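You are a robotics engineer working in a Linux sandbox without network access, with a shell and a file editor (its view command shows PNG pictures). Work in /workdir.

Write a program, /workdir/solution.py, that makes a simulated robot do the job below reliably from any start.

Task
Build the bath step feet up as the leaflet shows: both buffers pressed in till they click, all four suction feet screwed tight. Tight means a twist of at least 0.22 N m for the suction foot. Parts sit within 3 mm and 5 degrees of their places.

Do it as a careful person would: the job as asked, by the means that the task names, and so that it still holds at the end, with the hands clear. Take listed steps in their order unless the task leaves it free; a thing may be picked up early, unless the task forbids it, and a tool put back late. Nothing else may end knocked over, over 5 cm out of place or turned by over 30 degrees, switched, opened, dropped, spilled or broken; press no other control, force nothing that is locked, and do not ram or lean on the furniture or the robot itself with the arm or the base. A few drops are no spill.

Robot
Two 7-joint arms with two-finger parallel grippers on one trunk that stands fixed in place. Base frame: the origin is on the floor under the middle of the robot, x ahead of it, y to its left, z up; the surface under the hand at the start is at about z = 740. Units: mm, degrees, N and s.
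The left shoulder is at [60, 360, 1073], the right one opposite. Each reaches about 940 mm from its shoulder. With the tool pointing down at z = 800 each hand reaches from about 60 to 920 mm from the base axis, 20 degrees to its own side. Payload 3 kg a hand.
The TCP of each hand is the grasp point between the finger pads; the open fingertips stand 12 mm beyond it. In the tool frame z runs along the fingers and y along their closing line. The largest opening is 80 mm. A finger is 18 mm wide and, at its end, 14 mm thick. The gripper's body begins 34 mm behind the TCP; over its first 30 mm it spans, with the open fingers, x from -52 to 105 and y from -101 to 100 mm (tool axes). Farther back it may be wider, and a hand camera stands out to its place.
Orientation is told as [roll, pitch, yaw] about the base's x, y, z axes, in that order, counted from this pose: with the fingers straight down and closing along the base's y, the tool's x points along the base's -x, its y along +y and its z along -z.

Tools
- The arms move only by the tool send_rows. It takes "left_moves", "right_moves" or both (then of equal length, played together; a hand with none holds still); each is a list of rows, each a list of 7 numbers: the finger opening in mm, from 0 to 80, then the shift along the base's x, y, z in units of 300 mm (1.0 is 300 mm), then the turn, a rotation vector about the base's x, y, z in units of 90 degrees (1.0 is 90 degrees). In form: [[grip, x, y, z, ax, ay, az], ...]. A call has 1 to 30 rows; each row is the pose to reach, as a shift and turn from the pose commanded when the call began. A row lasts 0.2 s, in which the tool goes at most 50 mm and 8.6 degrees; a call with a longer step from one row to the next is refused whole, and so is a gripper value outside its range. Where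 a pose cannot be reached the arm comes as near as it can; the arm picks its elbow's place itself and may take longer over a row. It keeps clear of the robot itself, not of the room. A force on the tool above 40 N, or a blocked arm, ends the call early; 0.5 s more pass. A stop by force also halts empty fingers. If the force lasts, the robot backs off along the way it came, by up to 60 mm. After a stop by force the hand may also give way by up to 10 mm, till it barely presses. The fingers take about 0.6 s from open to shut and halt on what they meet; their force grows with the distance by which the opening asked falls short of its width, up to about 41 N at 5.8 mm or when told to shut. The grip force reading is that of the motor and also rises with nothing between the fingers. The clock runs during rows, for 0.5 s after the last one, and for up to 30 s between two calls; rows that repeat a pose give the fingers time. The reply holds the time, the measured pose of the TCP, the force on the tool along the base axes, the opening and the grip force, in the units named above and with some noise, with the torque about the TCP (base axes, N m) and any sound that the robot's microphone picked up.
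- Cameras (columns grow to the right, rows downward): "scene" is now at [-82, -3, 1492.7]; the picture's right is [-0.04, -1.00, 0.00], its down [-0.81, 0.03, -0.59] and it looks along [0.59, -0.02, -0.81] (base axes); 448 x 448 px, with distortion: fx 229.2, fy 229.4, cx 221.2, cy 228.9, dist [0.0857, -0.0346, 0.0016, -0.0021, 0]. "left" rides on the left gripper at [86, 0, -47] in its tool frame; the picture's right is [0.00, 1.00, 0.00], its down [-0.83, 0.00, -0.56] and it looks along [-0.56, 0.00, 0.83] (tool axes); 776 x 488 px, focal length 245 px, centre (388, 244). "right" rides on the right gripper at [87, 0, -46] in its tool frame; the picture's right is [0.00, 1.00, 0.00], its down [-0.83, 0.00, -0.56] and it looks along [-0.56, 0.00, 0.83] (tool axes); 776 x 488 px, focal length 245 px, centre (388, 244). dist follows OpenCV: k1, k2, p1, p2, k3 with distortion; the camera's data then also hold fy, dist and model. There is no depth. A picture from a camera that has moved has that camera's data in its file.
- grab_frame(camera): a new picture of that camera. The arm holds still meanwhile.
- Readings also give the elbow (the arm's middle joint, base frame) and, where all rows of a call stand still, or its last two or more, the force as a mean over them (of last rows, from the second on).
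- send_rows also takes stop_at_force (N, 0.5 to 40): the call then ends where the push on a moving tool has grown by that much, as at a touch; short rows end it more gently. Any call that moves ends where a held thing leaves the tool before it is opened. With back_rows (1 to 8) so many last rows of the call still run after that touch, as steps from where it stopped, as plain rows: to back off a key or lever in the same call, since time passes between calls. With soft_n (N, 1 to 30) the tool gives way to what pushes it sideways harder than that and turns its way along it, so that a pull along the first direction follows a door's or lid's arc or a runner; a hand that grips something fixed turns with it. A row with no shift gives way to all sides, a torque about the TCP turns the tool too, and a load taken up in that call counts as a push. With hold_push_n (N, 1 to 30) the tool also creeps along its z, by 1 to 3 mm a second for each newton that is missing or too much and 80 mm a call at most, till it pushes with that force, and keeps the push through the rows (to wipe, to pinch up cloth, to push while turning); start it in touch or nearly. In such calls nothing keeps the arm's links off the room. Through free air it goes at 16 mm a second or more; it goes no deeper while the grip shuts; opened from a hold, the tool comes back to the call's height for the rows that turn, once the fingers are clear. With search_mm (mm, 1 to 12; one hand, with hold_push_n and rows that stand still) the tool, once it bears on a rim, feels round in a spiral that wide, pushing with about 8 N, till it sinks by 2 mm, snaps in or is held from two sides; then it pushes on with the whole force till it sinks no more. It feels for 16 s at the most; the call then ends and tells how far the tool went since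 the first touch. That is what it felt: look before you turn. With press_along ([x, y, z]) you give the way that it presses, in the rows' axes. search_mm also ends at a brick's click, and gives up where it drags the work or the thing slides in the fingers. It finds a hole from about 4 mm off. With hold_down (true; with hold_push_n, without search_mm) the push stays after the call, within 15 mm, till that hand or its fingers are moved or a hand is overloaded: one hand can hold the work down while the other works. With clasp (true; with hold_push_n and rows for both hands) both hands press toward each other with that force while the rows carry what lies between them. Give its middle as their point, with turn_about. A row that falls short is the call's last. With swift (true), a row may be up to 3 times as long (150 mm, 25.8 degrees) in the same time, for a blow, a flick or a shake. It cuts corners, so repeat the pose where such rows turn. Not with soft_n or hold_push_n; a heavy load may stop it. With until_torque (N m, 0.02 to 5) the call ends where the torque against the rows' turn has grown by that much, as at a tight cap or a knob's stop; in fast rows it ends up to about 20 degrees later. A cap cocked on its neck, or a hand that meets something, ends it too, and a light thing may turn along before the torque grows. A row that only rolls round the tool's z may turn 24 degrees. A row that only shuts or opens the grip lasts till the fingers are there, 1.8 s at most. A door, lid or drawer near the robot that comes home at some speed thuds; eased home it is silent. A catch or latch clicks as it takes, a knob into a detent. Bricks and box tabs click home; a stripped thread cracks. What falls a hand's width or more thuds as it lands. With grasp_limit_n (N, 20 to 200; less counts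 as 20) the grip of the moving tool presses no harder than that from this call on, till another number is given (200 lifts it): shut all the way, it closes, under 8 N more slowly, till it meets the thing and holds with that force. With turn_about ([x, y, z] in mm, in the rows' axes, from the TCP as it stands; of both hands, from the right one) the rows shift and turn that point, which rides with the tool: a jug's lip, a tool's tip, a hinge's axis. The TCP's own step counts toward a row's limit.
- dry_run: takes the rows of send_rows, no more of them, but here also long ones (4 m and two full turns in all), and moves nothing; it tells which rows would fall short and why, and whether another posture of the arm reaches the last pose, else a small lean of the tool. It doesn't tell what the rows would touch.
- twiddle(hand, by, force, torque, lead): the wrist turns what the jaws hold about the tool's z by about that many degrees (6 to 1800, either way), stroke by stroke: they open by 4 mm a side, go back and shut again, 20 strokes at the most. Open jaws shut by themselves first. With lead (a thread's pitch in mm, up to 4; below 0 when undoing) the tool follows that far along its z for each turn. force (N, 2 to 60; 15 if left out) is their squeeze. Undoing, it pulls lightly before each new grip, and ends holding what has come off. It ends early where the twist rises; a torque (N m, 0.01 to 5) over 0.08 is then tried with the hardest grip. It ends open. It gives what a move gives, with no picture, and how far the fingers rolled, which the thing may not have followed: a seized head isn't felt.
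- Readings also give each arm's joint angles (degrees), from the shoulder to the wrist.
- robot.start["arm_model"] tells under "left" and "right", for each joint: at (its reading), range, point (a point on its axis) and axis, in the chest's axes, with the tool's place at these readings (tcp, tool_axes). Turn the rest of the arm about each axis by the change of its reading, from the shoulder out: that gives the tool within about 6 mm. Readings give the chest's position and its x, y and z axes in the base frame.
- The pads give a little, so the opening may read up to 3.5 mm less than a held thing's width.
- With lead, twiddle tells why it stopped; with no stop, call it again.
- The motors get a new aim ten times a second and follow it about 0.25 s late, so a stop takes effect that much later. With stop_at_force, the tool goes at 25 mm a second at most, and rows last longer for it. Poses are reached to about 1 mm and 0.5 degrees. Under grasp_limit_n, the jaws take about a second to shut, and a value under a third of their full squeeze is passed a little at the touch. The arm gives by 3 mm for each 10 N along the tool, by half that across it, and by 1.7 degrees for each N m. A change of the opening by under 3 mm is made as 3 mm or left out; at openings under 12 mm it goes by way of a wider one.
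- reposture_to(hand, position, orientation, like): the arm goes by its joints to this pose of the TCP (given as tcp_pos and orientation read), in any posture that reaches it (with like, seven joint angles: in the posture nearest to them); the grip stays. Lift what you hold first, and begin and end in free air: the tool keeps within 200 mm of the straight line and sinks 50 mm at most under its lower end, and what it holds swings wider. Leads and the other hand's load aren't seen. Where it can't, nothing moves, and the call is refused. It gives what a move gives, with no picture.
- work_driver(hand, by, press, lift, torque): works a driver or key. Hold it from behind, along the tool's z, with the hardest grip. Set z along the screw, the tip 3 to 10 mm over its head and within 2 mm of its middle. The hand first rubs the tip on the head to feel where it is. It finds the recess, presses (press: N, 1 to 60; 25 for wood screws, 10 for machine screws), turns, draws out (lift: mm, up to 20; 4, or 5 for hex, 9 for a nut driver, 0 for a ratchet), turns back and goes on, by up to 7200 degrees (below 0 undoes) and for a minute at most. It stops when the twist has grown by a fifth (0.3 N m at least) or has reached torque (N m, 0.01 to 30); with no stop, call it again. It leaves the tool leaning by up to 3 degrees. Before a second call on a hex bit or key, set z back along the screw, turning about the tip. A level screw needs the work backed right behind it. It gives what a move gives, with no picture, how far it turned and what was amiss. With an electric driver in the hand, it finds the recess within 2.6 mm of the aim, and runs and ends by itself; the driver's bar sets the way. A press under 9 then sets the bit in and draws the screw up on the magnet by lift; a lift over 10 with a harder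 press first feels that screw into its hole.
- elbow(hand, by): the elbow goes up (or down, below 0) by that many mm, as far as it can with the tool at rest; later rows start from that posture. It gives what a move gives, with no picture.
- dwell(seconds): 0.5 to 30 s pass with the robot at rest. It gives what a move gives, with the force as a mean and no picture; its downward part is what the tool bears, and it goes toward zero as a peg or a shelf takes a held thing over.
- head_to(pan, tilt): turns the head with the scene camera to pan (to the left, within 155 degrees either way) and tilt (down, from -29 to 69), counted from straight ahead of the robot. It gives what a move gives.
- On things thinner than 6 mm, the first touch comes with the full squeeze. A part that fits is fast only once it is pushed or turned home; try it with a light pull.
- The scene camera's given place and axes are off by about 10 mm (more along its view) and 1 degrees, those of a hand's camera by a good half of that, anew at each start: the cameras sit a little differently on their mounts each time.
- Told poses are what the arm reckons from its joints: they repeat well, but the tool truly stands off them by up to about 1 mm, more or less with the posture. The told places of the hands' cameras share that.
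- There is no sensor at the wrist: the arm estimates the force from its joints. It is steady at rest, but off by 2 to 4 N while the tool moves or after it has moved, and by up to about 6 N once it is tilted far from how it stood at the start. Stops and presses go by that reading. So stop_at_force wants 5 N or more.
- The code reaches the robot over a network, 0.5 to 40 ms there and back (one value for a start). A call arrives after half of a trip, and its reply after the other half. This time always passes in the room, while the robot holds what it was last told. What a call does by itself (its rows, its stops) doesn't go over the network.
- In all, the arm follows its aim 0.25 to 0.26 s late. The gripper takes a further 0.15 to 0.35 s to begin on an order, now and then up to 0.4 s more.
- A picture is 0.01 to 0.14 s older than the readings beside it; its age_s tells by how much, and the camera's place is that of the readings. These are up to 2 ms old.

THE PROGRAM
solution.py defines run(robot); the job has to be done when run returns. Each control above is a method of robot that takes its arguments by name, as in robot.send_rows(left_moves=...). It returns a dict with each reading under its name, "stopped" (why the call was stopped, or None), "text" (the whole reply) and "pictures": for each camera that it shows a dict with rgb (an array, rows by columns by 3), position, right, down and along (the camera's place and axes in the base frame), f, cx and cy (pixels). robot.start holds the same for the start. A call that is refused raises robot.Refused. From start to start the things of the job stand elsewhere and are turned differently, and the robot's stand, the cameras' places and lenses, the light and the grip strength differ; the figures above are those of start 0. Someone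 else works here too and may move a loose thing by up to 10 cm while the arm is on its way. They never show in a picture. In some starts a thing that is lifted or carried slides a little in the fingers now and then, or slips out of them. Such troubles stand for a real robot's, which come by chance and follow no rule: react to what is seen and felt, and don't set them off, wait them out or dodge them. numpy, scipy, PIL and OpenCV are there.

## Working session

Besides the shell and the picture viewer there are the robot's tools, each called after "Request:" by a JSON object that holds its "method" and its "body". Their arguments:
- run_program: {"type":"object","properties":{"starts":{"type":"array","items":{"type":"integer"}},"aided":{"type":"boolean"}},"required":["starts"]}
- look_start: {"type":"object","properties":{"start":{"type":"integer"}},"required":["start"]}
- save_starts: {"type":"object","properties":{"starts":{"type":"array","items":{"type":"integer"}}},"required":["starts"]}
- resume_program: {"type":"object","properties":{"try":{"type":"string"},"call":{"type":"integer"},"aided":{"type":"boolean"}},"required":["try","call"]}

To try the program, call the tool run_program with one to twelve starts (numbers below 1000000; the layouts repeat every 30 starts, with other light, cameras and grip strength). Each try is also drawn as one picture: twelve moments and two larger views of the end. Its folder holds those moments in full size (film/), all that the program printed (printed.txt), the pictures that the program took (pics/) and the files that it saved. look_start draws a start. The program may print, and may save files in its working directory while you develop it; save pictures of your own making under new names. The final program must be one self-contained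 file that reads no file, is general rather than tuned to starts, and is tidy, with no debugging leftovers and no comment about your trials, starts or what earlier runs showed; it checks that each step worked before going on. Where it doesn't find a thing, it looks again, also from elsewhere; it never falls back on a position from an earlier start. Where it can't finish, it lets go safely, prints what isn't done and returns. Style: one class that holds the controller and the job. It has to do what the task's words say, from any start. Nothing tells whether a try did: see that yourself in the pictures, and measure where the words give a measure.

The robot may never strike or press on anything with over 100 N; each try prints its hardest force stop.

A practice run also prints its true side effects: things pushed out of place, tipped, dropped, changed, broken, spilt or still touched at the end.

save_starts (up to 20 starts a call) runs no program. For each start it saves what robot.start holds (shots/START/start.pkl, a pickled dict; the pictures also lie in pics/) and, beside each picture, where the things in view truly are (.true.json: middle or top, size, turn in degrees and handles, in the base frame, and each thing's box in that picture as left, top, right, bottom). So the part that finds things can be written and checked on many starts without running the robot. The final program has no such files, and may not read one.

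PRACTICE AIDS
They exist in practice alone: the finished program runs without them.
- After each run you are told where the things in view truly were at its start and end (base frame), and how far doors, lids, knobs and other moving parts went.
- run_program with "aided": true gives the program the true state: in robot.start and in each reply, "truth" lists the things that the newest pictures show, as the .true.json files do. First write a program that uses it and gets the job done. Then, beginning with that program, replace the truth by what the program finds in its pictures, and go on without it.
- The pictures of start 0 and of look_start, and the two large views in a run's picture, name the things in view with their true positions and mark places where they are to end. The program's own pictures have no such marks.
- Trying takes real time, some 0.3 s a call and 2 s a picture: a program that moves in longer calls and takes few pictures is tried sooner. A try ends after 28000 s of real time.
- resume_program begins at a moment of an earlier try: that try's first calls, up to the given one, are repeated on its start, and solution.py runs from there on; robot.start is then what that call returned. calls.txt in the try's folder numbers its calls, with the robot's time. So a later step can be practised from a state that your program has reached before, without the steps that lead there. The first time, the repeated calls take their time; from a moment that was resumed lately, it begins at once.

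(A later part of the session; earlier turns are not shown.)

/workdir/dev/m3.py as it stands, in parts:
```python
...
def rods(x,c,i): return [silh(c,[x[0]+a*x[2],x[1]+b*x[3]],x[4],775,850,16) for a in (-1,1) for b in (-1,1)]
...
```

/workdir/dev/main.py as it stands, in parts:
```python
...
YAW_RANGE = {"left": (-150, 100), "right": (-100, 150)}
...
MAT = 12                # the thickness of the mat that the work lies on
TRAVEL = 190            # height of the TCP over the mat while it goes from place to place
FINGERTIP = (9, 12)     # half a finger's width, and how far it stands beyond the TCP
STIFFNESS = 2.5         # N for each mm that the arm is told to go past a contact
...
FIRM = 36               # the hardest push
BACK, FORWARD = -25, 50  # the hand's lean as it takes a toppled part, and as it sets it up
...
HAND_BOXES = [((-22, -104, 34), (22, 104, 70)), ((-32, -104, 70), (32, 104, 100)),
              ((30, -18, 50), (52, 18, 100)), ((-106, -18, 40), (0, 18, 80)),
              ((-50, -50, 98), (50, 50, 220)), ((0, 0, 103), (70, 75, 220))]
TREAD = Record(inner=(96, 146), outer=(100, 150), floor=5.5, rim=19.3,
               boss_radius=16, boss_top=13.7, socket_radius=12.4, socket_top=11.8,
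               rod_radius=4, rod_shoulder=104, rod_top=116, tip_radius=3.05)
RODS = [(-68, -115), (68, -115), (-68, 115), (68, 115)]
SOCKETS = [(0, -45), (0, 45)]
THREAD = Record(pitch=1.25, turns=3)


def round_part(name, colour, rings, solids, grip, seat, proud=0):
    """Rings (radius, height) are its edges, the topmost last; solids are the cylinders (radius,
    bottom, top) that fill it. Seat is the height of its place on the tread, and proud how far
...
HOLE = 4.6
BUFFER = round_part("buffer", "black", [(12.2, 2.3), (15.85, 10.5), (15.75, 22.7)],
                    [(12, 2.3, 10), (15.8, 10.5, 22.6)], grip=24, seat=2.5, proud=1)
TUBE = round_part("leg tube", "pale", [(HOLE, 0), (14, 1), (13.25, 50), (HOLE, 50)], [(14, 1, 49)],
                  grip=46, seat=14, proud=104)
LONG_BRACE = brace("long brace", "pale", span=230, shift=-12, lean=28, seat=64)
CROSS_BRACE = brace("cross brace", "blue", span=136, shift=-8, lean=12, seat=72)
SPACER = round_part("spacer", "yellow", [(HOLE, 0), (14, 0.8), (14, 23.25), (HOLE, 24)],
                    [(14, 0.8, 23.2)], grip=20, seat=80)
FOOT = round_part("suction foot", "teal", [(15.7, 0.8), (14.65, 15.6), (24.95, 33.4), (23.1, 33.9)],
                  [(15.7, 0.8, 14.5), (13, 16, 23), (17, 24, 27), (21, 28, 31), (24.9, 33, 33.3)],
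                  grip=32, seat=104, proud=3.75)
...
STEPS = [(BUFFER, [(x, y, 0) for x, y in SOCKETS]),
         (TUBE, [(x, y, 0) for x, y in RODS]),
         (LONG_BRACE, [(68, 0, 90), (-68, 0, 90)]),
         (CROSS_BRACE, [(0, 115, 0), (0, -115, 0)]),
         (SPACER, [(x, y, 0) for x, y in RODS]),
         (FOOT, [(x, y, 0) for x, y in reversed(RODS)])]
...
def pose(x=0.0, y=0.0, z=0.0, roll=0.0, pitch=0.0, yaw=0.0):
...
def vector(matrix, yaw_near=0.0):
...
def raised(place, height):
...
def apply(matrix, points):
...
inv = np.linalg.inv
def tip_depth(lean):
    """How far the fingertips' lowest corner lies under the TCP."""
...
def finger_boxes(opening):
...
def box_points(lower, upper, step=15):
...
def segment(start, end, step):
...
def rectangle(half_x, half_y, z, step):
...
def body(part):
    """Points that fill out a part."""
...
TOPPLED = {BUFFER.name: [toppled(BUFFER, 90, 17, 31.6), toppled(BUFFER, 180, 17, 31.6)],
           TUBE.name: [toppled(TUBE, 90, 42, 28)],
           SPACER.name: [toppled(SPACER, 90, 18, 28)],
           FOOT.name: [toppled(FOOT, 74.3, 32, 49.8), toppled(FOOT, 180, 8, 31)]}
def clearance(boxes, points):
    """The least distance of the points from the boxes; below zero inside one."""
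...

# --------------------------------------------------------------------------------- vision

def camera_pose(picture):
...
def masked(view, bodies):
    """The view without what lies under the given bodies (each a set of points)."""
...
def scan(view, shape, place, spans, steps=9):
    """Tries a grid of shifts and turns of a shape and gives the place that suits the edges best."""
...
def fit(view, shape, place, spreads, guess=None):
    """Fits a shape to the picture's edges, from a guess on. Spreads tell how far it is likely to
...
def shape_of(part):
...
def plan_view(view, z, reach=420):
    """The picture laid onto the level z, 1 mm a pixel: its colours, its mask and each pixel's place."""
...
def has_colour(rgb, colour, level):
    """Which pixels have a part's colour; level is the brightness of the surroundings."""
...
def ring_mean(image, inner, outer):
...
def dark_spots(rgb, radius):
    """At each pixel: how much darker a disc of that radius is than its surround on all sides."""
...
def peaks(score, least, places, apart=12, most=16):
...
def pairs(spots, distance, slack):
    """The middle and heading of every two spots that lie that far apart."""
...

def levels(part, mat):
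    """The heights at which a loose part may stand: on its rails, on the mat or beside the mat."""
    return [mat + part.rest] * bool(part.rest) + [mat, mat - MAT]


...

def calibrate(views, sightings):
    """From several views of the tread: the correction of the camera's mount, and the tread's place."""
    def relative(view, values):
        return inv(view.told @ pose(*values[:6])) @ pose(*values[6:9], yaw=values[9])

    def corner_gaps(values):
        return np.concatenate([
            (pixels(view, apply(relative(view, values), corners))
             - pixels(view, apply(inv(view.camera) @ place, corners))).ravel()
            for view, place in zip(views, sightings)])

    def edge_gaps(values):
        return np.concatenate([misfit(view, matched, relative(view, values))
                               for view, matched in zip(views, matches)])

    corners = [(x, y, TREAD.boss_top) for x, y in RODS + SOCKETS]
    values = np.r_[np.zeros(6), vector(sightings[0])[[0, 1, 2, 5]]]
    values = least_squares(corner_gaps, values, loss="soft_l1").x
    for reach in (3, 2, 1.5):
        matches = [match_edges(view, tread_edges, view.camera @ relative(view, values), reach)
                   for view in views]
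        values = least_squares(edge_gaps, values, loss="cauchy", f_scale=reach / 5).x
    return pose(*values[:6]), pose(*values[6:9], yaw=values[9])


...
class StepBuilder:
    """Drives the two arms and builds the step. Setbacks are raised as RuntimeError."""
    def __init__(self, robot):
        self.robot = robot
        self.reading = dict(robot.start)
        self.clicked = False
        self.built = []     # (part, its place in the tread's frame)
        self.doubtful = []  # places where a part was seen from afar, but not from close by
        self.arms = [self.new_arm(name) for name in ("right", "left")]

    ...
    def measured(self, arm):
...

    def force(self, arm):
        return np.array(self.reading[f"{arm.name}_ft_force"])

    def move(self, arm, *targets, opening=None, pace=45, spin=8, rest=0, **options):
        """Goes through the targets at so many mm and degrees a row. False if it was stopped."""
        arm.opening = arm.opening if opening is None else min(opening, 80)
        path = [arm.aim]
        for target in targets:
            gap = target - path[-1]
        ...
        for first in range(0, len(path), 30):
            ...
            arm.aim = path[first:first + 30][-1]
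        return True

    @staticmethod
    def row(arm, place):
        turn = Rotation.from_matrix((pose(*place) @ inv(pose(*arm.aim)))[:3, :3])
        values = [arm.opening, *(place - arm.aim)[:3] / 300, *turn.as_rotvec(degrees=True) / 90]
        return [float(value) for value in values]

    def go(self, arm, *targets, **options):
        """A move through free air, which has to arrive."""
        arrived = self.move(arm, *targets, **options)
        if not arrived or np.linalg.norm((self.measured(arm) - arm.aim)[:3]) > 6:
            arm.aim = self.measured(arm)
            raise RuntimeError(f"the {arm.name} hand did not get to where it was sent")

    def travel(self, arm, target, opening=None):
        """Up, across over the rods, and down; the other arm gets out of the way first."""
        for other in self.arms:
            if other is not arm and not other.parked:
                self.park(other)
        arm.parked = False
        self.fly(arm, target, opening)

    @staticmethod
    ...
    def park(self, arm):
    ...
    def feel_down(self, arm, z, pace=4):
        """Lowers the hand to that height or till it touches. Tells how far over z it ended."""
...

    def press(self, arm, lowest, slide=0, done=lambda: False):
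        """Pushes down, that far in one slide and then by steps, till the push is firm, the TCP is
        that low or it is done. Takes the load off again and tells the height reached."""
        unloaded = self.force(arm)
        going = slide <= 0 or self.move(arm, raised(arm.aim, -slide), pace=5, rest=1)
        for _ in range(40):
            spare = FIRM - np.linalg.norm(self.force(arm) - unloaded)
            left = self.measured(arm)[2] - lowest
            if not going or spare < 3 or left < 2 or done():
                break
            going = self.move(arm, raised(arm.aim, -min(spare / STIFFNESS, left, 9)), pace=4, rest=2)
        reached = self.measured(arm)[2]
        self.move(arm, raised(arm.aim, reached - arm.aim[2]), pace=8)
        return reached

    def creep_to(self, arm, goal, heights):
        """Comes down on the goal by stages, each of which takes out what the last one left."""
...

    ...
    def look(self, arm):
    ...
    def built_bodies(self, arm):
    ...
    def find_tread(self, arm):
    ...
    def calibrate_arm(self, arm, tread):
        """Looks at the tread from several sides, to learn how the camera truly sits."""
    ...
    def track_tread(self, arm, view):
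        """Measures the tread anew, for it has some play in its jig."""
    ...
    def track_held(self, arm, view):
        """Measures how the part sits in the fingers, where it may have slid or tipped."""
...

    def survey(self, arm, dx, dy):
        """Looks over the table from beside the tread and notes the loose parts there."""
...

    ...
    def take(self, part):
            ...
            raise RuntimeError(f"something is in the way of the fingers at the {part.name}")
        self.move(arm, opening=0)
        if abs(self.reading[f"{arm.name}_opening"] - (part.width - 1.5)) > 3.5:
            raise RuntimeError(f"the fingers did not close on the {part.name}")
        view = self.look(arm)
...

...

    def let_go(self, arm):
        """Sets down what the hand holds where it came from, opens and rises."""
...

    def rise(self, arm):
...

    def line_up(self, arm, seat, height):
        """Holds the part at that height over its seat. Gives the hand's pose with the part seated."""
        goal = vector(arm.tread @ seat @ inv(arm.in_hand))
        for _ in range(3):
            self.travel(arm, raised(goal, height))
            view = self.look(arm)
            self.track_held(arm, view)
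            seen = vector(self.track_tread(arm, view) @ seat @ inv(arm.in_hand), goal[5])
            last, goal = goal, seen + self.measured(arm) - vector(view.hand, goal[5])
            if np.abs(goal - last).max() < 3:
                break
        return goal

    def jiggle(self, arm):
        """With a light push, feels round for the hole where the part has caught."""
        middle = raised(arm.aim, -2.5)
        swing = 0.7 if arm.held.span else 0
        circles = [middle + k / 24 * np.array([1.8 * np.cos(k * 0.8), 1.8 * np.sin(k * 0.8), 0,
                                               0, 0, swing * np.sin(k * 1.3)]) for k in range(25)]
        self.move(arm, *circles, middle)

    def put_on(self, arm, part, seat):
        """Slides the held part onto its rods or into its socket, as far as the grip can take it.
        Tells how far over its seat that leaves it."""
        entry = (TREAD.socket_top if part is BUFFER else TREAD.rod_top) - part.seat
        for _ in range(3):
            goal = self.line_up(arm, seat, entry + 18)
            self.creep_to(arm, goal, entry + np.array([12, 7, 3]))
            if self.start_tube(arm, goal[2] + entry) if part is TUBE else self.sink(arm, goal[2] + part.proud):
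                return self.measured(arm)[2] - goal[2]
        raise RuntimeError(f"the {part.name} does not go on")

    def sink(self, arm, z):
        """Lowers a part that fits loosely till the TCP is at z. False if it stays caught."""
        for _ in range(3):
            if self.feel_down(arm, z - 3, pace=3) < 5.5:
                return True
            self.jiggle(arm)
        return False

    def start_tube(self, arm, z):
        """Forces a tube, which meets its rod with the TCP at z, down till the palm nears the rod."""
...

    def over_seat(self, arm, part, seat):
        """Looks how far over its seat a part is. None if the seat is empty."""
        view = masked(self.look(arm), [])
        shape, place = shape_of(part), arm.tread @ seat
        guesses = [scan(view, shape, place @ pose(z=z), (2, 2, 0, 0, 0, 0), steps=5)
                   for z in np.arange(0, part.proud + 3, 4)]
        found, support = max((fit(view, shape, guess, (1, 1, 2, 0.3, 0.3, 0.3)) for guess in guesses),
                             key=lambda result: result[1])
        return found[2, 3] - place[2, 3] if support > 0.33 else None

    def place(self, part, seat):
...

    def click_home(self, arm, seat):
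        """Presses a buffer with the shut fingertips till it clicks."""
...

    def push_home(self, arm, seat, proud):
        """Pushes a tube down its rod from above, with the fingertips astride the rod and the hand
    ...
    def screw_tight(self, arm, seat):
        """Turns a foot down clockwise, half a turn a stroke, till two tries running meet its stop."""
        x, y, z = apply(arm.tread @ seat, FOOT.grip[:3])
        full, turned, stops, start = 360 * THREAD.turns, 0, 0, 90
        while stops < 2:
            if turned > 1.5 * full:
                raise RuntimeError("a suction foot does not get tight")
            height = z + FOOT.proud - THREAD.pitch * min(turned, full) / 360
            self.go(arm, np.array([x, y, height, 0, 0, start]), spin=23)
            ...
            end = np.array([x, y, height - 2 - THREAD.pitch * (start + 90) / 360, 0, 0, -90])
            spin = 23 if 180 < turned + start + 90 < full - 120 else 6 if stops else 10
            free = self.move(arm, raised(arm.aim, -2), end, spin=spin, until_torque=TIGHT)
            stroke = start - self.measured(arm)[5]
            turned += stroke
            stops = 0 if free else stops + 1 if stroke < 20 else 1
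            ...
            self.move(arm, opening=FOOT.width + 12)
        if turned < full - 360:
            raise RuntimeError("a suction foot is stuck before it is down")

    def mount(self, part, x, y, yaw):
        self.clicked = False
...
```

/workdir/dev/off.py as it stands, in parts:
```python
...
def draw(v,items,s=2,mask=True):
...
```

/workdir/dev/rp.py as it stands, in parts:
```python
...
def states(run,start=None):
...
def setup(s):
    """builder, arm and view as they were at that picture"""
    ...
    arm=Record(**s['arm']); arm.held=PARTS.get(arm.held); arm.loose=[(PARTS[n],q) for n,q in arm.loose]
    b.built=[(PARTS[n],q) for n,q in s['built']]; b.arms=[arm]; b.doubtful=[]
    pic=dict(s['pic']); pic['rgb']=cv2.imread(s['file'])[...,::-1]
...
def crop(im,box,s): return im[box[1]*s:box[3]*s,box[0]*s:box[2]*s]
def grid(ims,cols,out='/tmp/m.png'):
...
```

```bash
cd /workdir/dev && cp main.py main_a.py && cat > ed2.py <<'E'
s=open('main_a.py').read()
def rep(a,b,n=1):
    global s
    assert s.count(a)==n,(a,s.count(a))
    s=s.replace(a,b)
def between(a,b,new):
    global s
    i=s.index(a); j=s.index(b,i) if b else len(s); s=s[:i]+new+s[j:]

rep('''# --------------------------------------------------------------------------------- vision
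''','''def crowding(hand, opening, obstacles):
    """Nought where the hand, in that pose, has 20 mm of room all round; more as things come nearer."""
    boxes, to_hand = HAND_BOXES + finger_boxes(opening), inv(hand)
    return sum(max(20 - clearance(boxes, apply(to_hand, points)), 0) ** 2 for points in obstacles)


# --------------------------------------------------------------------------------- vision
''')

between('def levels(','def calibrate(','''def levels(part, tread, spot):
    """The heights at which a loose part may rest at that spot: in the tread, or else on its rails,
    on the mat or beside the mat."""
    mat = tread[2, 3]
    if np.all(np.abs(apply(inv(tread), spot)[:2]) < TREAD.inner):
        return [mat + TREAD.floor]
    return [mat + part.rest] * bool(part.rest) + [mat, mat - MAT]


def fit_loose(view, part, place, heights):
    """Fits a part that rests at one of the heights, the likeliest first, on this line of sight."""
    shape, sight = shape_of(part), place[:3, 3] - view.camera[:3, 3]
    if part.span:
        spans, steps, spreads = (3, 3, 0, 0, 0, 1), 7, (5, 5, 2, 0, 1, 2)
    elif len(part.turns) == 1:
        spans, steps, spreads = (6, 6, 0, 0, 0, 12), 9, (5, 5, 0, 0, 0, 10)
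    else:
        spans, steps, spreads = (6, 6, 0, 0, 0, 0), 13, (5, 5, 0, 0, 0, 0)
    fits = []
    for rank, level in enumerate(heights):
        guess = pose(*sight * (level - place[2, 3]) / sight[2]) @ place
        found, support = fit(view, shape, scan(view, shape, guess, spans, steps), spreads)
        fits.append((found, support - 0.04 * rank))
    return max(fits, key=lambda result: result[1])


def distinct(fits, least):
    """Of fits (part, place, support), the best one at each spot as (part, place), the clearest first."""
    found = []
    for part, place, support in sorted(fits, key=lambda result: -result[2]):
        if support > least and all(np.linalg.norm((place - other)[:2, 3]) > 20 for _, other in found):
            found.append((part, place))
    return found


def colour_plan(view, part, z):
    """The view's plan on the level z: its colours, where it has the part's, and each pixel's place."""
    rgb, free, places = plan_view(view, z)
    return rgb, has_colour(rgb, part.colour, np.percentile(rgb.max(2)[free], 65)) & free, places


def spot_parts(view, part, tread):
    """The loose parts of one kind that stand the right way up in the view."""
    bottom = tread[2, 3] + part.rest
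    rgb, colour, places = colour_plan(view, part, bottom + part.height)
    radius = part.width / 2
    if part in (BUFFER, FOOT):
        score = ring_mean(colour, 0, radius - 2) - 0.5 * ring_mean(colour, radius + 2, radius + 6)
        spots = peaks(score, 0.55, places, apart=int(radius))
    else:
        spots = peaks(dark_spots(rgb, HOLE) * (ring_mean(colour, 7, 11) > 0.7), 0.2, places)
    guesses = pairs(spots, part.span, 0.08 * part.span) if part.span else [(spot, 0) for spot in spots]
    return distinct([(part, *fit_loose(view, part, pose(*middle[:2], bottom, yaw=heading),
                                       levels(part, tread, middle)[:2 if part.rest else 1]))
                     for middle, heading in guesses], least=0.35)


def spot_toppled(view, part, tread):
    """The round parts of one kind that have fallen over, sought among patches of their colour."""
    rgb, colour, places = colour_plan(view, part, tread[2, 3] + 14)
    score = ring_mean(colour, 0, 12)
    if part.colour == "pale":
        value = rgb.max(2).astype(np.float32)
        score = 3 * (score > 0.4) * ring_mean(np.abs(value - ring_mean(value, 0, 8)) / (value + 20), 0, 16)
    fits = []
    for spot, fallen in product(peaks(score, 0.3, places, apart=14, most=24), TOPPLED[part.name]):
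        level = levels(part, tread, spot)[:1]
        for heading in range(0, 360, 24) if len(fallen.turns) == 1 else [0]:
            guess = scan(view, shape_of(fallen), pose(*spot[:2], *level, yaw=heading), (12, 12, 0, 0, 0, 0), 13)
            fits.append((fallen, *fit_loose(view, fallen, guess, level)))
    return distinct(fits, least=0.42)


''')

rep('''        self.clicked = False
        self.built = []     # (part, its place in the tread's frame)
        self.doubtful = []  # places where a part was seen from afar, but not from close by
''','''        self.clicked = False    # whether the part in work has clicked
        self.turned = 0         # how far the part in work has been screwed down
        self.built = []         # (part, its place in the tread's frame)
        self.cleared = []       # spots where a round part has stood, so that there is room for one
        self.doubtful = []      # places where a part was seen from afar, but could not be taken
        self.snags = []         # where the fingertips met something unseen
''')

between('    def press(self','    def creep_to','''    def press(self, arm, lowest, slide=0, done=lambda: False):
        """Pushes down, that far in one slide and then by steps, till the push is firm, the TCP is
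        that low or it is done. Takes the load off again and tells the height reached."""
        going = slide <= 0 or self.move(arm, raised(arm.aim, -slide), pace=5, rest=1)
        for _ in range(40):
            spare = FIRM - np.linalg.norm(self.reading[f"{arm.name}_ft_force"])
            left = self.measured(arm)[2] - lowest
            if not going or spare < 3 or left < 2 or done():
                break
            going = self.move(arm, raised(arm.aim, -min(spare / STIFFNESS, left, 9)), pace=4, rest=2)
        reached = self.measured(arm)[2]
        self.move(arm, raised(arm.aim, reached - arm.aim[2]), pace=8)
        return reached

''')
between('    def force(self','    def move(self','''    def holds(self, arm, width):
        """Shuts the fingers and tells whether they have met something that wide."""
        self.move(arm, opening=0)
        return abs(self.reading[f"{arm.name}_opening"] - (width - 1.5)) < 3.5

''')

between('    def survey(self','    def let_go(self','''    def missing(self, part):
        """How many parts of this kind are still to be put on."""
        return sum(len(places) for kind, places in STEPS if kind is part) - sum(
            kind is part for kind, _ in self.built)

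    def survey(self, arm, dx, dy, sought=None):
        """Looks over the table from beside the tread and notes the loose parts there. Where too few
        of the sought kind stand there, it looks for toppled ones as well."""
        x, y, mat = arm.tread[:3, 3]
        self.travel(arm, np.array([x + dx, y + arm.side * dy, mat + 235, 0, 0, 0]), opening=80)
        view = masked(self.look(arm), self.built_bodies(arm))
        arm.loose = []
        for part in filter(self.missing, (LONG_BRACE, CROSS_BRACE, FOOT, SPACER, BUFFER, TUBE)):
            found = spot_parts(view, part, arm.tread)
            view = masked(view, [apply(place, body(part)) for _, place in found])
            arm.loose += found
        if sought and not sought.span and sum(seen is sought for seen, _ in arm.loose) < self.missing(sought):
            arm.loose += spot_toppled(view, sought, arm.tread)

    def find(self, part):
        """The arm that is to take a part of this kind, the way that part rests, and its place.
        A place that has given trouble counts only as seen from another viewpoint."""
        def is_sought(seen):
            return seen.name.endswith(part.name)

        arms = sorted(self.arms, key=lambda arm: not any(is_sought(seen) for seen, _ in arm.loose))
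        for (allowed, viewpoint), arm in product(enumerate(VIEWPOINTS), arms):
            self.survey(arm, *viewpoint, sought=part)
            finds = [(sum(np.linalg.norm((place - other)[:2, 3]) < 8 for other in self.doubtful), seen, place)
                     for seen, place in arm.loose
                     if is_sought(seen) and arm.side * (place[1, 3] - arm.tread[1, 3]) > -160]
            doubts, seen, place = min(finds, key=lambda find: find[0], default=(np.inf, None, None))
            if doubts <= allowed:
                return arm, seen, place
        raise LookupError(f"no {part.name} that can be taken is to be seen")

    # Taking a part

    def obstacles(self, arm, leave_out):
        """Sets of points that the hand must keep clear of."""
        fixed = [segment((*rod, TREAD.floor), (*rod, TREAD.rod_top + 4), 8)[:, :3] for rod in RODS]
        fixed += [rectangle(*TREAD.outer, TREAD.rim, 8)[:, :3]]
        x, y, mat = arm.tread[:3, 3]
        leaflet = box_points((x + 230, y - 220, mat), (x + 235, y + 260, mat + 120), step=20)
        loose = [apply(place, body(part)) for part, place in arm.loose
                 if np.linalg.norm((place - leave_out)[:2, 3]) > 15]
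        return [apply(arm.tread, points) for points in fixed] + [leaflet] + loose + self.snags + self.built_bodies(arm)

    @staticmethod
    def awkwardness(arm, hand, part, obstacles):
        """How ill a pose of the hand suits taking or leaving a part, by the room and the wrist's turn."""
        low, high = YAW_RANGE[arm.name]
        if not low <= hand[5] <= high:
            return np.inf
        return crowding(pose(*hand), part.width + 18, obstacles) + 0.3 * abs(hand[5])

    def plan_grasp(self, arm, part, place):
        """The hand's best pose for holding a part at that place. Where there is no room for leaning
        back to a toppled part, it is taken from straight above."""
        grips = [(0, pose(yaw=turn) @ pose(*part.grip)) for turn in part.turns]
        if part.grip[4] == BACK:
            grips += [(250, grip @ pose(pitch=-BACK) @ pose(yaw=turn)) for _, grip in grips for turn in (0, 180)]
        floor = min(place[2, 3], arm.tread[2, 3]) if part.rest else place[2, 3]
        obstacles, plans = self.obstacles(arm, leave_out=place), []
        for cost, grip in grips:
            grasp = vector(place @ grip)
            grasp[2] = max(grasp[2], floor + tip_depth(grasp[4]) + 2)
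            plans.append((cost + self.awkwardness(arm, grasp, part, obstacles), grasp))
        return min(plans, key=lambda plan: plan[0])[1]

    def take(self, arm, part, place):
        """Grips the part at that place, after a look from close by."""
        grasp = self.plan_grasp(arm, part, place)
        to_grasp = inv(place) @ pose(*grasp)
        self.travel(arm, raised(grasp, 50), opening=part.width + 18)
        self.doubtful.append(place)
        view = masked(self.look(arm), self.built_bodies(arm))
        place, support = fit_loose(view, part, place, levels(part, arm.tread, place[:3, 3]))
        if support < 0.3:
            raise RuntimeError(f"the {part.name} is no longer where it was")
        grasp = vector(place @ to_grasp, grasp[5])
        self.go(arm, raised(grasp, 35))
        if self.feel_down(arm, grasp[2], pace=5) > 5:
            tips = [(0, side * (arm.opening / 2 + 7), -FINGERTIP[1]) for side in (-1, 1)]
            self.snags.append(apply(pose(*self.measured(arm)), tips))
            raise RuntimeError(f"something is in the way of the fingers at the {part.name}")
        if not self.holds(arm, part.width):
            raise RuntimeError(f"the fingers did not close on the {part.name}")
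        self.doubtful.pop()
        self.cleared += [] if part.span else [place[:3, 3]]
        arm.held, arm.in_hand, arm.taken_from = part, inv(to_grasp), grasp
        if part.grip[4] != BACK:
            view = self.look(arm)
            place, _ = fit_loose(view, part, place, [place[2, 3]])
            x, _, z, _, pitch, _ = vector(inv(view.hand) @ place @ pose(yaw=vector(to_grasp)[5]))
            arm.in_hand = pose(x, 0, z, 0, pitch, 0)

    def set_up(self, arm):
        """Puts a toppled part down where there is room: on its end if the hand took it leaning back,
        or else so that it can be taken that way next."""
        part, leaning = arm.held, arm.taken_from[4] < BACK / 2
        obstacles = self.obstacles(arm, leave_out=pose(*arm.taken_from) @ arm.in_hand)
        plans = []
        for spot, dx, dy, yaw in product(self.cleared, (-25, 0, 25), (-25, 0, 25), range(-150, 151, 30)):
            if np.linalg.norm(spot - arm.aim[:3]) < 300 and spot[2] < arm.tread[2, 3] + 3:
                hand = np.array([spot[0] + dx, spot[1] + dy, 0, 0, FORWARD * leaning, yaw])
                hand[2] = spot[2] - apply(pose(*hand) @ arm.in_hand, body(part))[:, 2].min()
                then = hand if leaning else vector(pose(*hand) @ arm.in_hand @ pose(*part.grip))
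                plans.append((sum(self.awkwardness(arm, place, part, obstacles) for place in (hand, then)), hand))
        hand = min(plans, key=lambda plan: plan[0])[1]
        self.travel(arm, raised(hand, 30))
        self.feel_down(arm, hand[2] - 4, pace=3)
        arm.held = None

''')
rep('''THREAD = Record(pitch=1.25, turns=3)
''','''THREAD = Record(pitch=1.25, turns=3)

# From where the table is looked over: ahead of the tread's middle, and out to the arm's side.
VIEWPOINTS = [(-30, 290), (-90, 380), (40, 180), (-60, 20)]
''')

between('    def line_up(self','    def sink(self','''    def line_up(self, arm, seat, height):
        """Holds the part at that height over its seat and looks; a brace is held a little inward,
        not to hide its rods. Gives the hand's pose with the part seated."""
        inward = np.r_[(arm.tread - arm.tread @ seat)[:2, 3], 0, 0, 0, 0] * (0.3 if arm.held.span else 0)
        goal = vector(arm.tread @ seat @ inv(arm.in_hand))
        for _ in range(3):
            self.travel(arm, raised(goal, height) + inward)
            view = self.look(arm)
            self.track_held(arm, view)
            seen = vector(self.track_tread(arm, view) @ seat @ inv(arm.in_hand), goal[5])
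            last, goal = goal, seen + self.measured(arm) - vector(view.hand, goal[5])
            if np.abs(goal - last).max() < 3:
                break
        return goal

    def jiggle(self, arm, end):
        """On the way to a pose just past a catch, feels for the hole with strokes through the middle."""
        swing = 0.7 if arm.held.span else 0
        strokes = []
        for k, middle in enumerate(np.linspace(raised(arm.aim, end[2] - arm.aim[2]), end, 29)):
            reach, heading = 2.2 * np.sin(k * np.pi / 3.5), k * np.pi / 28
            strokes.append(middle + [reach * np.cos(heading), reach * np.sin(heading), 0,
                                     0, 0, swing * np.sin(k * np.pi * 3 / 7)])
        self.move(arm, *strokes)

    def put_on(self, arm, seat):
        """Slides the held part onto its rods or into its socket, as far as the grip can take it.
        Tells how far over its seat that leaves it."""
        part = arm.held
        grasp = self.plan_grasp(arm, part, arm.tread @ seat)
        seat = pose(*seat[:3, 3], yaw=vector(inv(arm.tread) @ pose(*grasp))[5])
        entry = (TREAD.socket_top if part is BUFFER else TREAD.rod_top) - part.seat
        for _ in range(3):
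            goal = self.line_up(arm, seat, entry + 18)
            self.creep_to(arm, goal, entry + np.array([14, 8, 3]))
            if part is TUBE:
                went_on = self.start_tube(arm, goal[2] + entry)
            else:
                went_on = (not part.span or self.start_brace(arm, goal[2])) and self.sink(arm, goal[2] + part.proud)
            if went_on:
                return self.measured(arm)[2] - goal[2]
        raise RuntimeError(f"the {part.name} does not go on")

''')
rep('''                return True
            self.jiggle(arm)
        return False
''','''                return True
            self.jiggle(arm, raised(arm.aim, -2.5))
        return False

    def start_brace(self, arm, z):
        """Takes a brace, which is seated with the TCP at z, past the tips and the shoulders of its rods.
        An end that catches tips it in the fingers, so it is looked at and levelled before it wedges."""
        ends = [(end * arm.held.span / 2, 0, 0) for end in (-1, 1)]
        for ledge in (TREAD.rod_top, TREAD.rod_shoulder):
            past = z + ledge - arm.held.seat - 5
            for _ in range(4):
                self.feel_down(arm, past, pace=3)
                view, before = self.look(arm), arm.in_hand
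                self.track_held(arm, view)
                level = vector(pose(*arm.aim) @ before @ inv(arm.in_hand), arm.aim[5])
                if apply(inv(arm.tread) @ view.hand @ arm.in_hand, ends)[:, 2].max() < ledge - 2.3:
                    self.move(arm, level)
                    break
                self.jiggle(arm, raised(level, max(past - level[2], -2.5)))
            else:
                return False
        return True
''')

between('    def over_seat(self','    def click_home','''    def over_seat(self, arm, part, seat):
        """Looks how far over its seat a part is. None if the seat is empty."""
        view = masked(self.look(arm), self.built_bodies(arm))
        shape, place = shape_of(part), arm.tread @ seat
        fits = [fit(view, shape, scan(view, shape, place @ pose(z=z), (2, 2, 0, 0, 0, 0), steps=5),
                    (1, 1, 2, 0.3, 0.3, 0.3)) for z in np.arange(0, part.proud + 3, 4)]
        found, support = max(fits, key=lambda result: result[1])
        return found[2, 3] - place[2, 3] if support > 0.38 else None

''')
rep('''        full, turned, stops, start = 360 * THREAD.turns, 0, 0, 90
''','''        full, stops, start = 360 * THREAD.turns, 0, 90
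''')
rep("if turned > 1.5","if self.turned > 1.5"); rep("min(turned, full)","min(self.turned, full)")
rep("180 < turned +","180 < self.turned +"); rep("            turned += stroke","            self.turned += stroke"); rep("if turned < full - 360","if self.turned < full - 360")
rep('''            self.move(arm, opening=0)
            if abs(self.reading[f"{arm.name}_opening"] - (FOOT.width - 1.5)) > 3.5:
''','''            if not self.holds(arm, FOOT.width):
''')

between('    def mount(self',None,'''    def drive_home(self, arm, part, seat, proud):
        """Lets go of a part that is that far over its seat, makes it fast and looks that it sits right."""
        arm.held = None
        self.move(arm, opening=part.width + 16)
        if part is BUFFER:
            self.click_home(arm, seat)
        elif part is TUBE:
            self.push_home(arm, seat, proud)
        elif part is FOOT:
            self.screw_tight(arm, seat)
        self.rise(arm)
        for yaw in (60, -60, 0):
            proud = self.over_seat(arm, part, seat)
            if proud is not None and abs(proud) < 3:
                return
            self.travel(arm, np.r_[apply(arm.tread @ seat, (0, 0, TRAVEL - part.seat)), 0, 0, yaw])
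        raise RuntimeError(f"the {part.name} is not seen in its place")

    def mount(self, part, x, y, yaw):
        """Gets one part into its place, and starts over after a setback."""
        seat, proud = pose(x, y, part.seat, yaw=yaw), None
        self.clicked, self.turned = False, 0
        for _ in range(10):
            try:
                if proud is None:
                    arm, seen, place = self.find(part)
                    self.take(arm, seen, place)
                    if seen is not part:
                        self.set_up(arm)
                        self.let_go(arm)
                        continue
                    proud = self.put_on(arm, seat)
                self.drive_home(arm, part, seat, proud)
                self.built.append((part, seat))
                return
            except RuntimeError as setback:
                print(f"Trying again: {setback}.")
            arm = next(arm for arm in self.arms if not arm.parked)
            at_seat = not arm.held and np.linalg.norm(arm.aim[:2] - (arm.tread @ seat)[:2, 3]) < 40
            self.let_go(arm)
            proud = self.over_seat(arm, part, seat) if at_seat else None
        raise RuntimeError(f"the {part.name} could not be put on")

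    def run(self):
        jobs = [(part, place) for part, places in STEPS for place in places]
        try:
            tread = self.find_tread(self.arms[0])
            for arm in self.arms:
                self.calibrate_arm(arm, tread)
                self.survey(arm, *VIEWPOINTS[0])
            for part, place in jobs:
                self.mount(part, *place)
        except (RuntimeError, LookupError, self.robot.Refused) as failure:
            print(f"Stopped: {failure}. Not done:", ", ".join(part.name for part, _ in jobs[len(self.built):]))
            self.let_go(next(arm for arm in self.arms if not arm.parked))
        for arm in self.arms:
            if not arm.parked:
                self.park(arm)


def run(robot):
    StepBuilder(robot).run()
''')
open('main.py','w').write(s)
E
python ed2.py && python -c "import main; [print(v.name, main.vector(v.posture).round(1), v.grip.round(1)) for k in main.TOPPLED.values() for v in k]"
sed -i "s/^PARTS=.*/PARTS={p.name:p for p,_ in STEPS}; PARTS.update({f'{v.name}{k}':v for vs in TOPPLED.values() for k,v in enumerate(vs)})/; s/b.doubtful=\[\]/b.doubtful=[]; b.snags=[]; b.cleared=s.get('cleared',[])/" rp.py
cat > t15.py <<'E'
from rp import *
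import collections
# replay all surveys: upright finds against truth, and toppled finds for every round kind
def truthy(s,part,q):
    c=[t for t in s['truth'] if part.name.endswith(t['name'])]
    if not c: return 99
    return min(np.linalg.norm(np.array(t['centre'][:2])-q[:2,3]) for t in c)
for st in (8,4,5,1):
    S=states(19,st)
    for n,s in S.items():
        if not s['who'].startswith('survey'): continue
        if st==8 and n>180 or st==1 and n>40: continue
        b,arm,v=setup(s); b.travel=lambda *a,**k:None
        sought=[p for p,pl in STEPS for _ in pl][len(b.built)]
        t=time.time(); b.survey(arm,0,0,sought); t=time.time()-t
        print(st,n,arm.name[0],sought.name[:6],f'{t:.1f}s',dict(collections.Counter(p.name[:6] for p,q in arm.loose)),[(p.name,vector(q)[[0,1,5]].round()) for p,q in arm.loose if truthy(s,p,q)>8 or 'topp' in p.name])
E
python t15.py
```

```text
toppled buffer [ 11.4   0.   15.8   0.  -90.    0. ] [ -5.6   0.   18.    0.  -25.    0. ]
toppled buffer [   0.     0.    22.6  180.     0.  -180. ] [ -0.   0.  18.   0. -25.   0.]
toppled leg tube [ 25.   0.  14.   0. -90.   0.] [-17.   0.  18.   0. -25.   0.]
toppled spacer [ 12.   0.  14.   0. -90.   0.] [ -6.   0.  18.   0. -25.   0.]
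toppled suction foot [ 16.3   0.   15.    0.  -74.3   0. ] [-14.5   0.   23.7   0.  -25.    0. ]
toppled suction foot [   0.     0.    33.3  180.     0.  -180. ] [  0.    0.   25.3   0.  -25.    0. ]
8 13 r buffer 1.0s {'cross ': 2, 'suctio': 4, 'buffer': 2} [('buffer', array([ 670., -316.,    0.])), ('buffer', array([ 671., -251.,    0.]))]
8 24 l buffer 5.4s {'long b': 2, 'spacer': 4, 'leg tu': 4} []
8 27 r buffer 0.9s {'cross ': 2, 'suctio': 4, 'buffer': 2} [('buffer', array([ 671., -251.,    0.])), ('buffer', array([ 670., -316.,    0.]))]
8 50 r buffer 0.9s {'cross ': 2, 'suctio': 4, 'buffer': 1} [('buffer', array([ 670., -316.,    0.]))]
8 76 l leg tu 1.0s {'long b': 2, 'spacer': 4, 'leg tu': 4} []
8 105 l leg tu 1.1s {'long b': 2, 'spacer': 4, 'leg tu': 3} []
8 135 l leg tu 1.0s {'long b': 2, 'spacer': 4, 'leg tu': 2} []
8 164 l leg tu 1.0s {'long b': 2, 'spacer': 4, 'leg tu': 1} []
8 175 l leg tu 5.4s {'long b': 2, 'spacer': 4, 'topple': 3} [('toppled leg tube', array([ 883., -116.,   43.])), ('toppled leg tube', array([867., -99.,  42.])), ('toppled leg tube', array([476., 103., 178.]))]
8 178 r leg tu 4.8s {'cross ': 2, 'suctio': 4, 'topple': 5} [('toppled leg tube', array([ 861., -251.,   93.])), ('toppled leg tube', array([ 486., -175.,  179.])), ('toppled leg tube', array([485.,  63.,  -7.])), ('toppled leg tube', array([ 478., -415.,  -92.])), ('toppled leg tube', array([ 454., -415.,  179.]))]
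4 13 r buffer 1.0s {'cross ': 2, 'suctio': 4, 'buffer': 2} [('buffer', array([ 671., -315.,    0.])), ('buffer', array([ 671., -250.,    0.]))]
4 24 l buffer 5.3s {'long b': 2, 'spacer': 4, 'leg tu': 4} []
4 27 r buffer 0.9s {'cross ': 2, 'suctio': 4, 'buffer': 2} [('buffer', array([ 670., -250.,    0.])), ('buffer', array([ 670., -315.,    0.]))]
4 50 r buffer 0.9s {'cross ': 2, 'suctio': 4, 'buffer': 1} [('buffer', array([ 671., -315.,    0.]))]
4 74 l leg tu 1.0s {'long b': 2, 'spacer': 4, 'leg tu': 4} []
4 104 l leg tu 1.0s {'long b': 2, 'spacer': 4, 'leg tu': 3} []
4 135 l leg tu 1.0s {'long b': 2, 'spacer': 4, 'leg tu': 2} []
4 165 l leg tu 0.9s {'long b': 2, 'spacer': 4, 'leg tu': 1} []
4 195 l long b 0.7s {'long b': 2, 'spacer': 4} []
4 212 l long b 0.6s {'long b': 1, 'spacer': 4} []
4 230 r cross  0.5s {'cross ': 2, 'suctio': 4} []
4 241 r cross  0.5s {'cross ': 2, 'suctio': 4} []
4 258 r cross  0.4s {'cross ': 1, 'suctio': 4} []
4 276 l spacer 0.3s {'spacer': 4} []
4 293 l spacer 0.3s {'spacer': 3} []
4 310 l spacer 0.3s {'spacer': 2} []
4 327 l spacer 0.3s {'spacer': 1} []
4 345 r suctio 0.2s {'suctio': 4} []
4 394 r suctio 0.2s {'suctio': 3} []
4 445 r suctio 0.2s {'suctio': 2} []
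4 494 r suctio 0.1s {'suctio': 1} []
5 13 r buffer 0.9s {'cross ': 2, 'suctio': 4, 'buffer': 2} [('buffer', array([ 669., -315.,    0.])), ('buffer', array([ 669., -249.,    0.]))]
5 24 l buffer 5.6s {'long b': 2, 'spacer': 4, 'leg tu': 4} []
5 27 r buffer 0.9s {'cross ': 2, 'suctio': 4, 'buffer': 2} [('buffer', array([ 669., -250.,    0.])), ('buffer', array([ 669., -315.,    0.]))]
5 50 r buffer 0.9s {'cross ': 2, 'suctio': 4, 'buffer': 1} [('buffer', array([ 668., -314.,    0.]))]
5 74 l leg tu 1.1s {'long b': 2, 'spacer': 4, 'leg tu': 4} []
5 104 l leg tu 1.1s {'long b': 2, 'spacer': 4, 'leg tu': 3} []
5 134 l leg tu 1.0s {'long b': 2, 'spacer': 4, 'leg tu': 2} []
5 163 l leg tu 1.0s {'long b': 2, 'spacer': 4, 'leg tu': 1} []
5 192 l long b 0.7s {'long b': 2, 'spacer': 4} []
5 209 l long b 0.7s {'long b': 1, 'spacer': 4} []
5 227 r cross  0.5s {'cross ': 2, 'suctio': 4} []
5 244 r cross  0.5s {'cross ': 1, 'suctio': 4} []
5 291 r cross  0.4s {'cross ': 1, 'suctio': 4} []
5 313 l spacer 0.3s {'spacer': 4} []
5 330 l spacer 0.3s {'spacer': 3} []
5 347 l spacer 0.3s {'spacer': 2} []
5 364 l spacer 0.3s {'spacer': 1} []
5 370 l spacer 0.3s {'spacer': 1} []
5 388 r suctio 0.2s {'suctio': 4} []
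5 437 r suctio 0.2s {'suctio': 3} []
5 486 r suctio 0.2s {'suctio': 2} []
5 535 r suctio 0.2s {'suctio': 1} []
1 13 r buffer 1.2s {'cross ': 2, 'suctio': 4, 'buffer': 2} [('buffer', array([ 669., -315.,    0.])), ('buffer', array([ 669., -250.,    0.]))]
1 24 l buffer 8.6s {'long b': 2, 'spacer': 4, 'leg tu': 4, 'topple': 1} [('toppled buffer', array([601., 659., 158.]))]
1 27 r buffer 1.6s {'cross ': 2, 'suctio': 4, 'buffer': 2} [('buffer', array([ 670., -315.,    0.])), ('buffer', array([ 670., -250.,    0.]))]<sys>:0: UserWarning: Gimbal lock detected. Setting third angle to zero since it is not possible to uniquely determine all angles.
```

```bash
cd /workdir/dev && cat > t16.py <<'E'
from rp import *
S=states(19,8); s=S[175]
print([ (t['name'],t['centre'],t['yaw'],t['tilt']) for t in s['truth'] if 'tube' in t['name']], {t['name'] for t in s['truth']})
b,arm,v=setup(s); b.travel=lambda *a,**k:None
b.survey(arm,0,0)
v=masked(v,b.built_bodies(arm)+[apply(q,body(p)) for p,q in arm.loose])
F=TOPPLED['leg tube'][0]
res=[]
for h in range(0,180,15):
    g=scan(v,shape_of(F),pose(503,193,arm.tread[2,3],yaw=h),(12,12,0,0,0,0),13)
    q,su=fit_loose(v,F,g,[arm.tread[2,3]]); res.append((su,q)); print(h,vector(q),round(su,2))
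q=max(res,key=lambda r:r[0])[1]
rgb,colour,places=colour_plan(v,TUBE,arm.tread[2,3]+14)
value=rgb.max(2).astype(np.float32)
score=3*(ring_mean(colour,0,12)>.4)*ring_mean(np.abs(value-ring_mean(value,0,8))/(value+20),0,16)
pk=peaks(score,0.3,places,14,24); print(np.array(pk)[:,:2].T)
im=draw(v,[(shape_of(F),q)],5)
grid([crop(im,(270,90,400,200),5),cv2.cvtColor((score*300).clip(0,255).astype(np.uint8),cv2.COLOR_GRAY2BGR)[300:,:][:550,:700],rgb[300:,:,::-1][:550,:700].copy()],2)
E
python t16.py
```

```text
[('leg tube', [503.0, 193.0, 766.0], -35.0, 90), ('leg tube', [493.0, -160.0, 791.0], -135.0, 1), ('leg tube', [629.0, -160.0, 791.0], -28.0, 1), ('leg tube', [493.0, 70.0, 791.0], -89.0, 0)] {'spacer', 'long brace', 'cross brace', 'suction foot', 'leg tube'}
0 [501.15 194.9  751.97   0.     0.     5.79] 0.28
15 [500.08 197.22 751.97   0.     0.     9.59] 0.27
30 [496.87 195.92 751.97   0.     0.    32.6 ] 0.28
45 [495.01 197.33 751.97   0.     0.    56.51] 0.39
60 [499.49 204.06 751.97   0.     0.    55.96] 0.38
75 [498.75 202.89 751.97   0.     0.    56.48] 0.39
90 [512.13 200.07 751.97   0.     0.    89.34] 0.28
105 [513.93 200.46 751.97   0.     0.   114.8 ] 0.26
120 [510.71 194.33 751.97   0.     0.   133.44] 0.3
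135 [510.74 194.41 751.97   0.     0.   133.24] 0.3
150 [514.38 196.87 751.97   0.     0.   145.09] 0.28
165 [513.44 197.7  751.97   0.     0.   156.19] 0.28
[[ 659.  467.  603.  588.  611.  629.  621.  842.  648.  863.  717.  573.  810.  758.  569.  638.  612.  516.  506.  509.  497.  726.  865.  662.]
 [ 530.  105.  543.  533.  627.  103.  557. -171.  311.  532.  532.  -78.  532.  531.   15.  118.  604.  517.   11.  205.  187.  -26. -116.  266.]]
```

View /tmp/m.png

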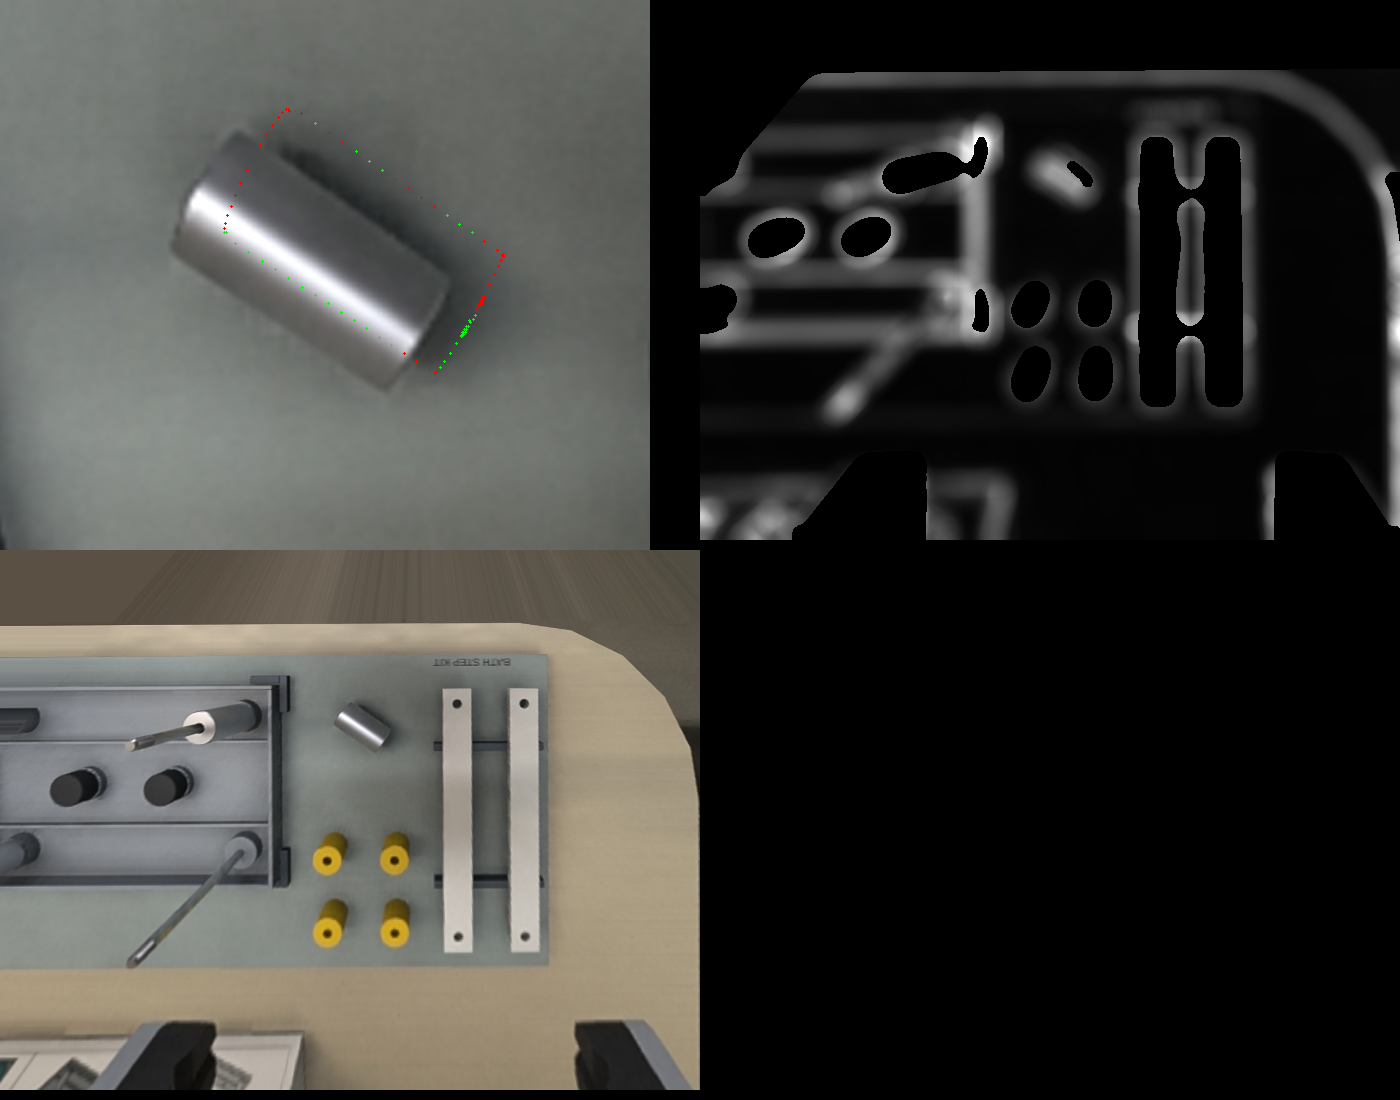

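```bash
cd /workdir/dev && cat > t17.py <<'E'
from rp import *
ims=[]
def tint(rgb):
    f=cv2.GaussianBlur(rgb.astype(np.float32),(0,0),1.2)+8
    return np.log(f[...,1]/np.sqrt(f[...,0]*f[...,2])), np.log(f[...,0]/f[...,2])
for run,st in [(19,8),(19,0),(19,1),(19,3),(19,4),(19,5),(19,6),(19,7),(18,2)]:
    S=states(run,st)
    n=175 if st==8 else [n for n,s in S.items() if s['who'].startswith('survey') and s['arm']['name']=='left'][0]
    b,arm,v=setup(S[n])
    rgb=v.rgb[50:310,230:490]
    g,rb=tint(rgb); m=np.median(g)
    print(st,np.median(rgb.reshape(-1,3),0),round(m,3),np.percentile(g-m,[3,10,25,75,90]).round(3))
    ims.append(np.hstack([rgb[...,::-1],cv2.cvtColor((160+(g-m)*1200).clip(0,255).astype(np.uint8),cv2.COLOR_GRAY2BGR)]))
grid(ims,3)
E
python t17.py
```

```text
8 [117. 120. 114.] 0.033 [-0.04 -0.03 -0.01  0.    0.01]
0 [102. 107. 105.] 0.025 [-0.04 -0.03 -0.02  0.01  0.01]
1 [125. 132. 128.] 0.031 [-0.04 -0.03 -0.02  0.    0.01]
3 [106. 110. 102.] 0.041 [-0.04 -0.03 -0.02  0.    0.01]
4 [124. 122. 108.] 0.043 [-0.04 -0.04 -0.02  0.    0.01]
5 [121. 129. 124.] 0.045 [-0.04 -0.03 -0.02  0.01  0.01]
6 [102. 103.  94.] 0.04 [-0.04 -0.03 -0.02  0.01  0.01]
7 [111. 112. 101.] 0.043 [-0.04 -0.04 -0.02  0.    0.01]
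2 [123. 127. 115.] 0.048 [-0.04 -0.03 -0.02  0.01  0.01]
```

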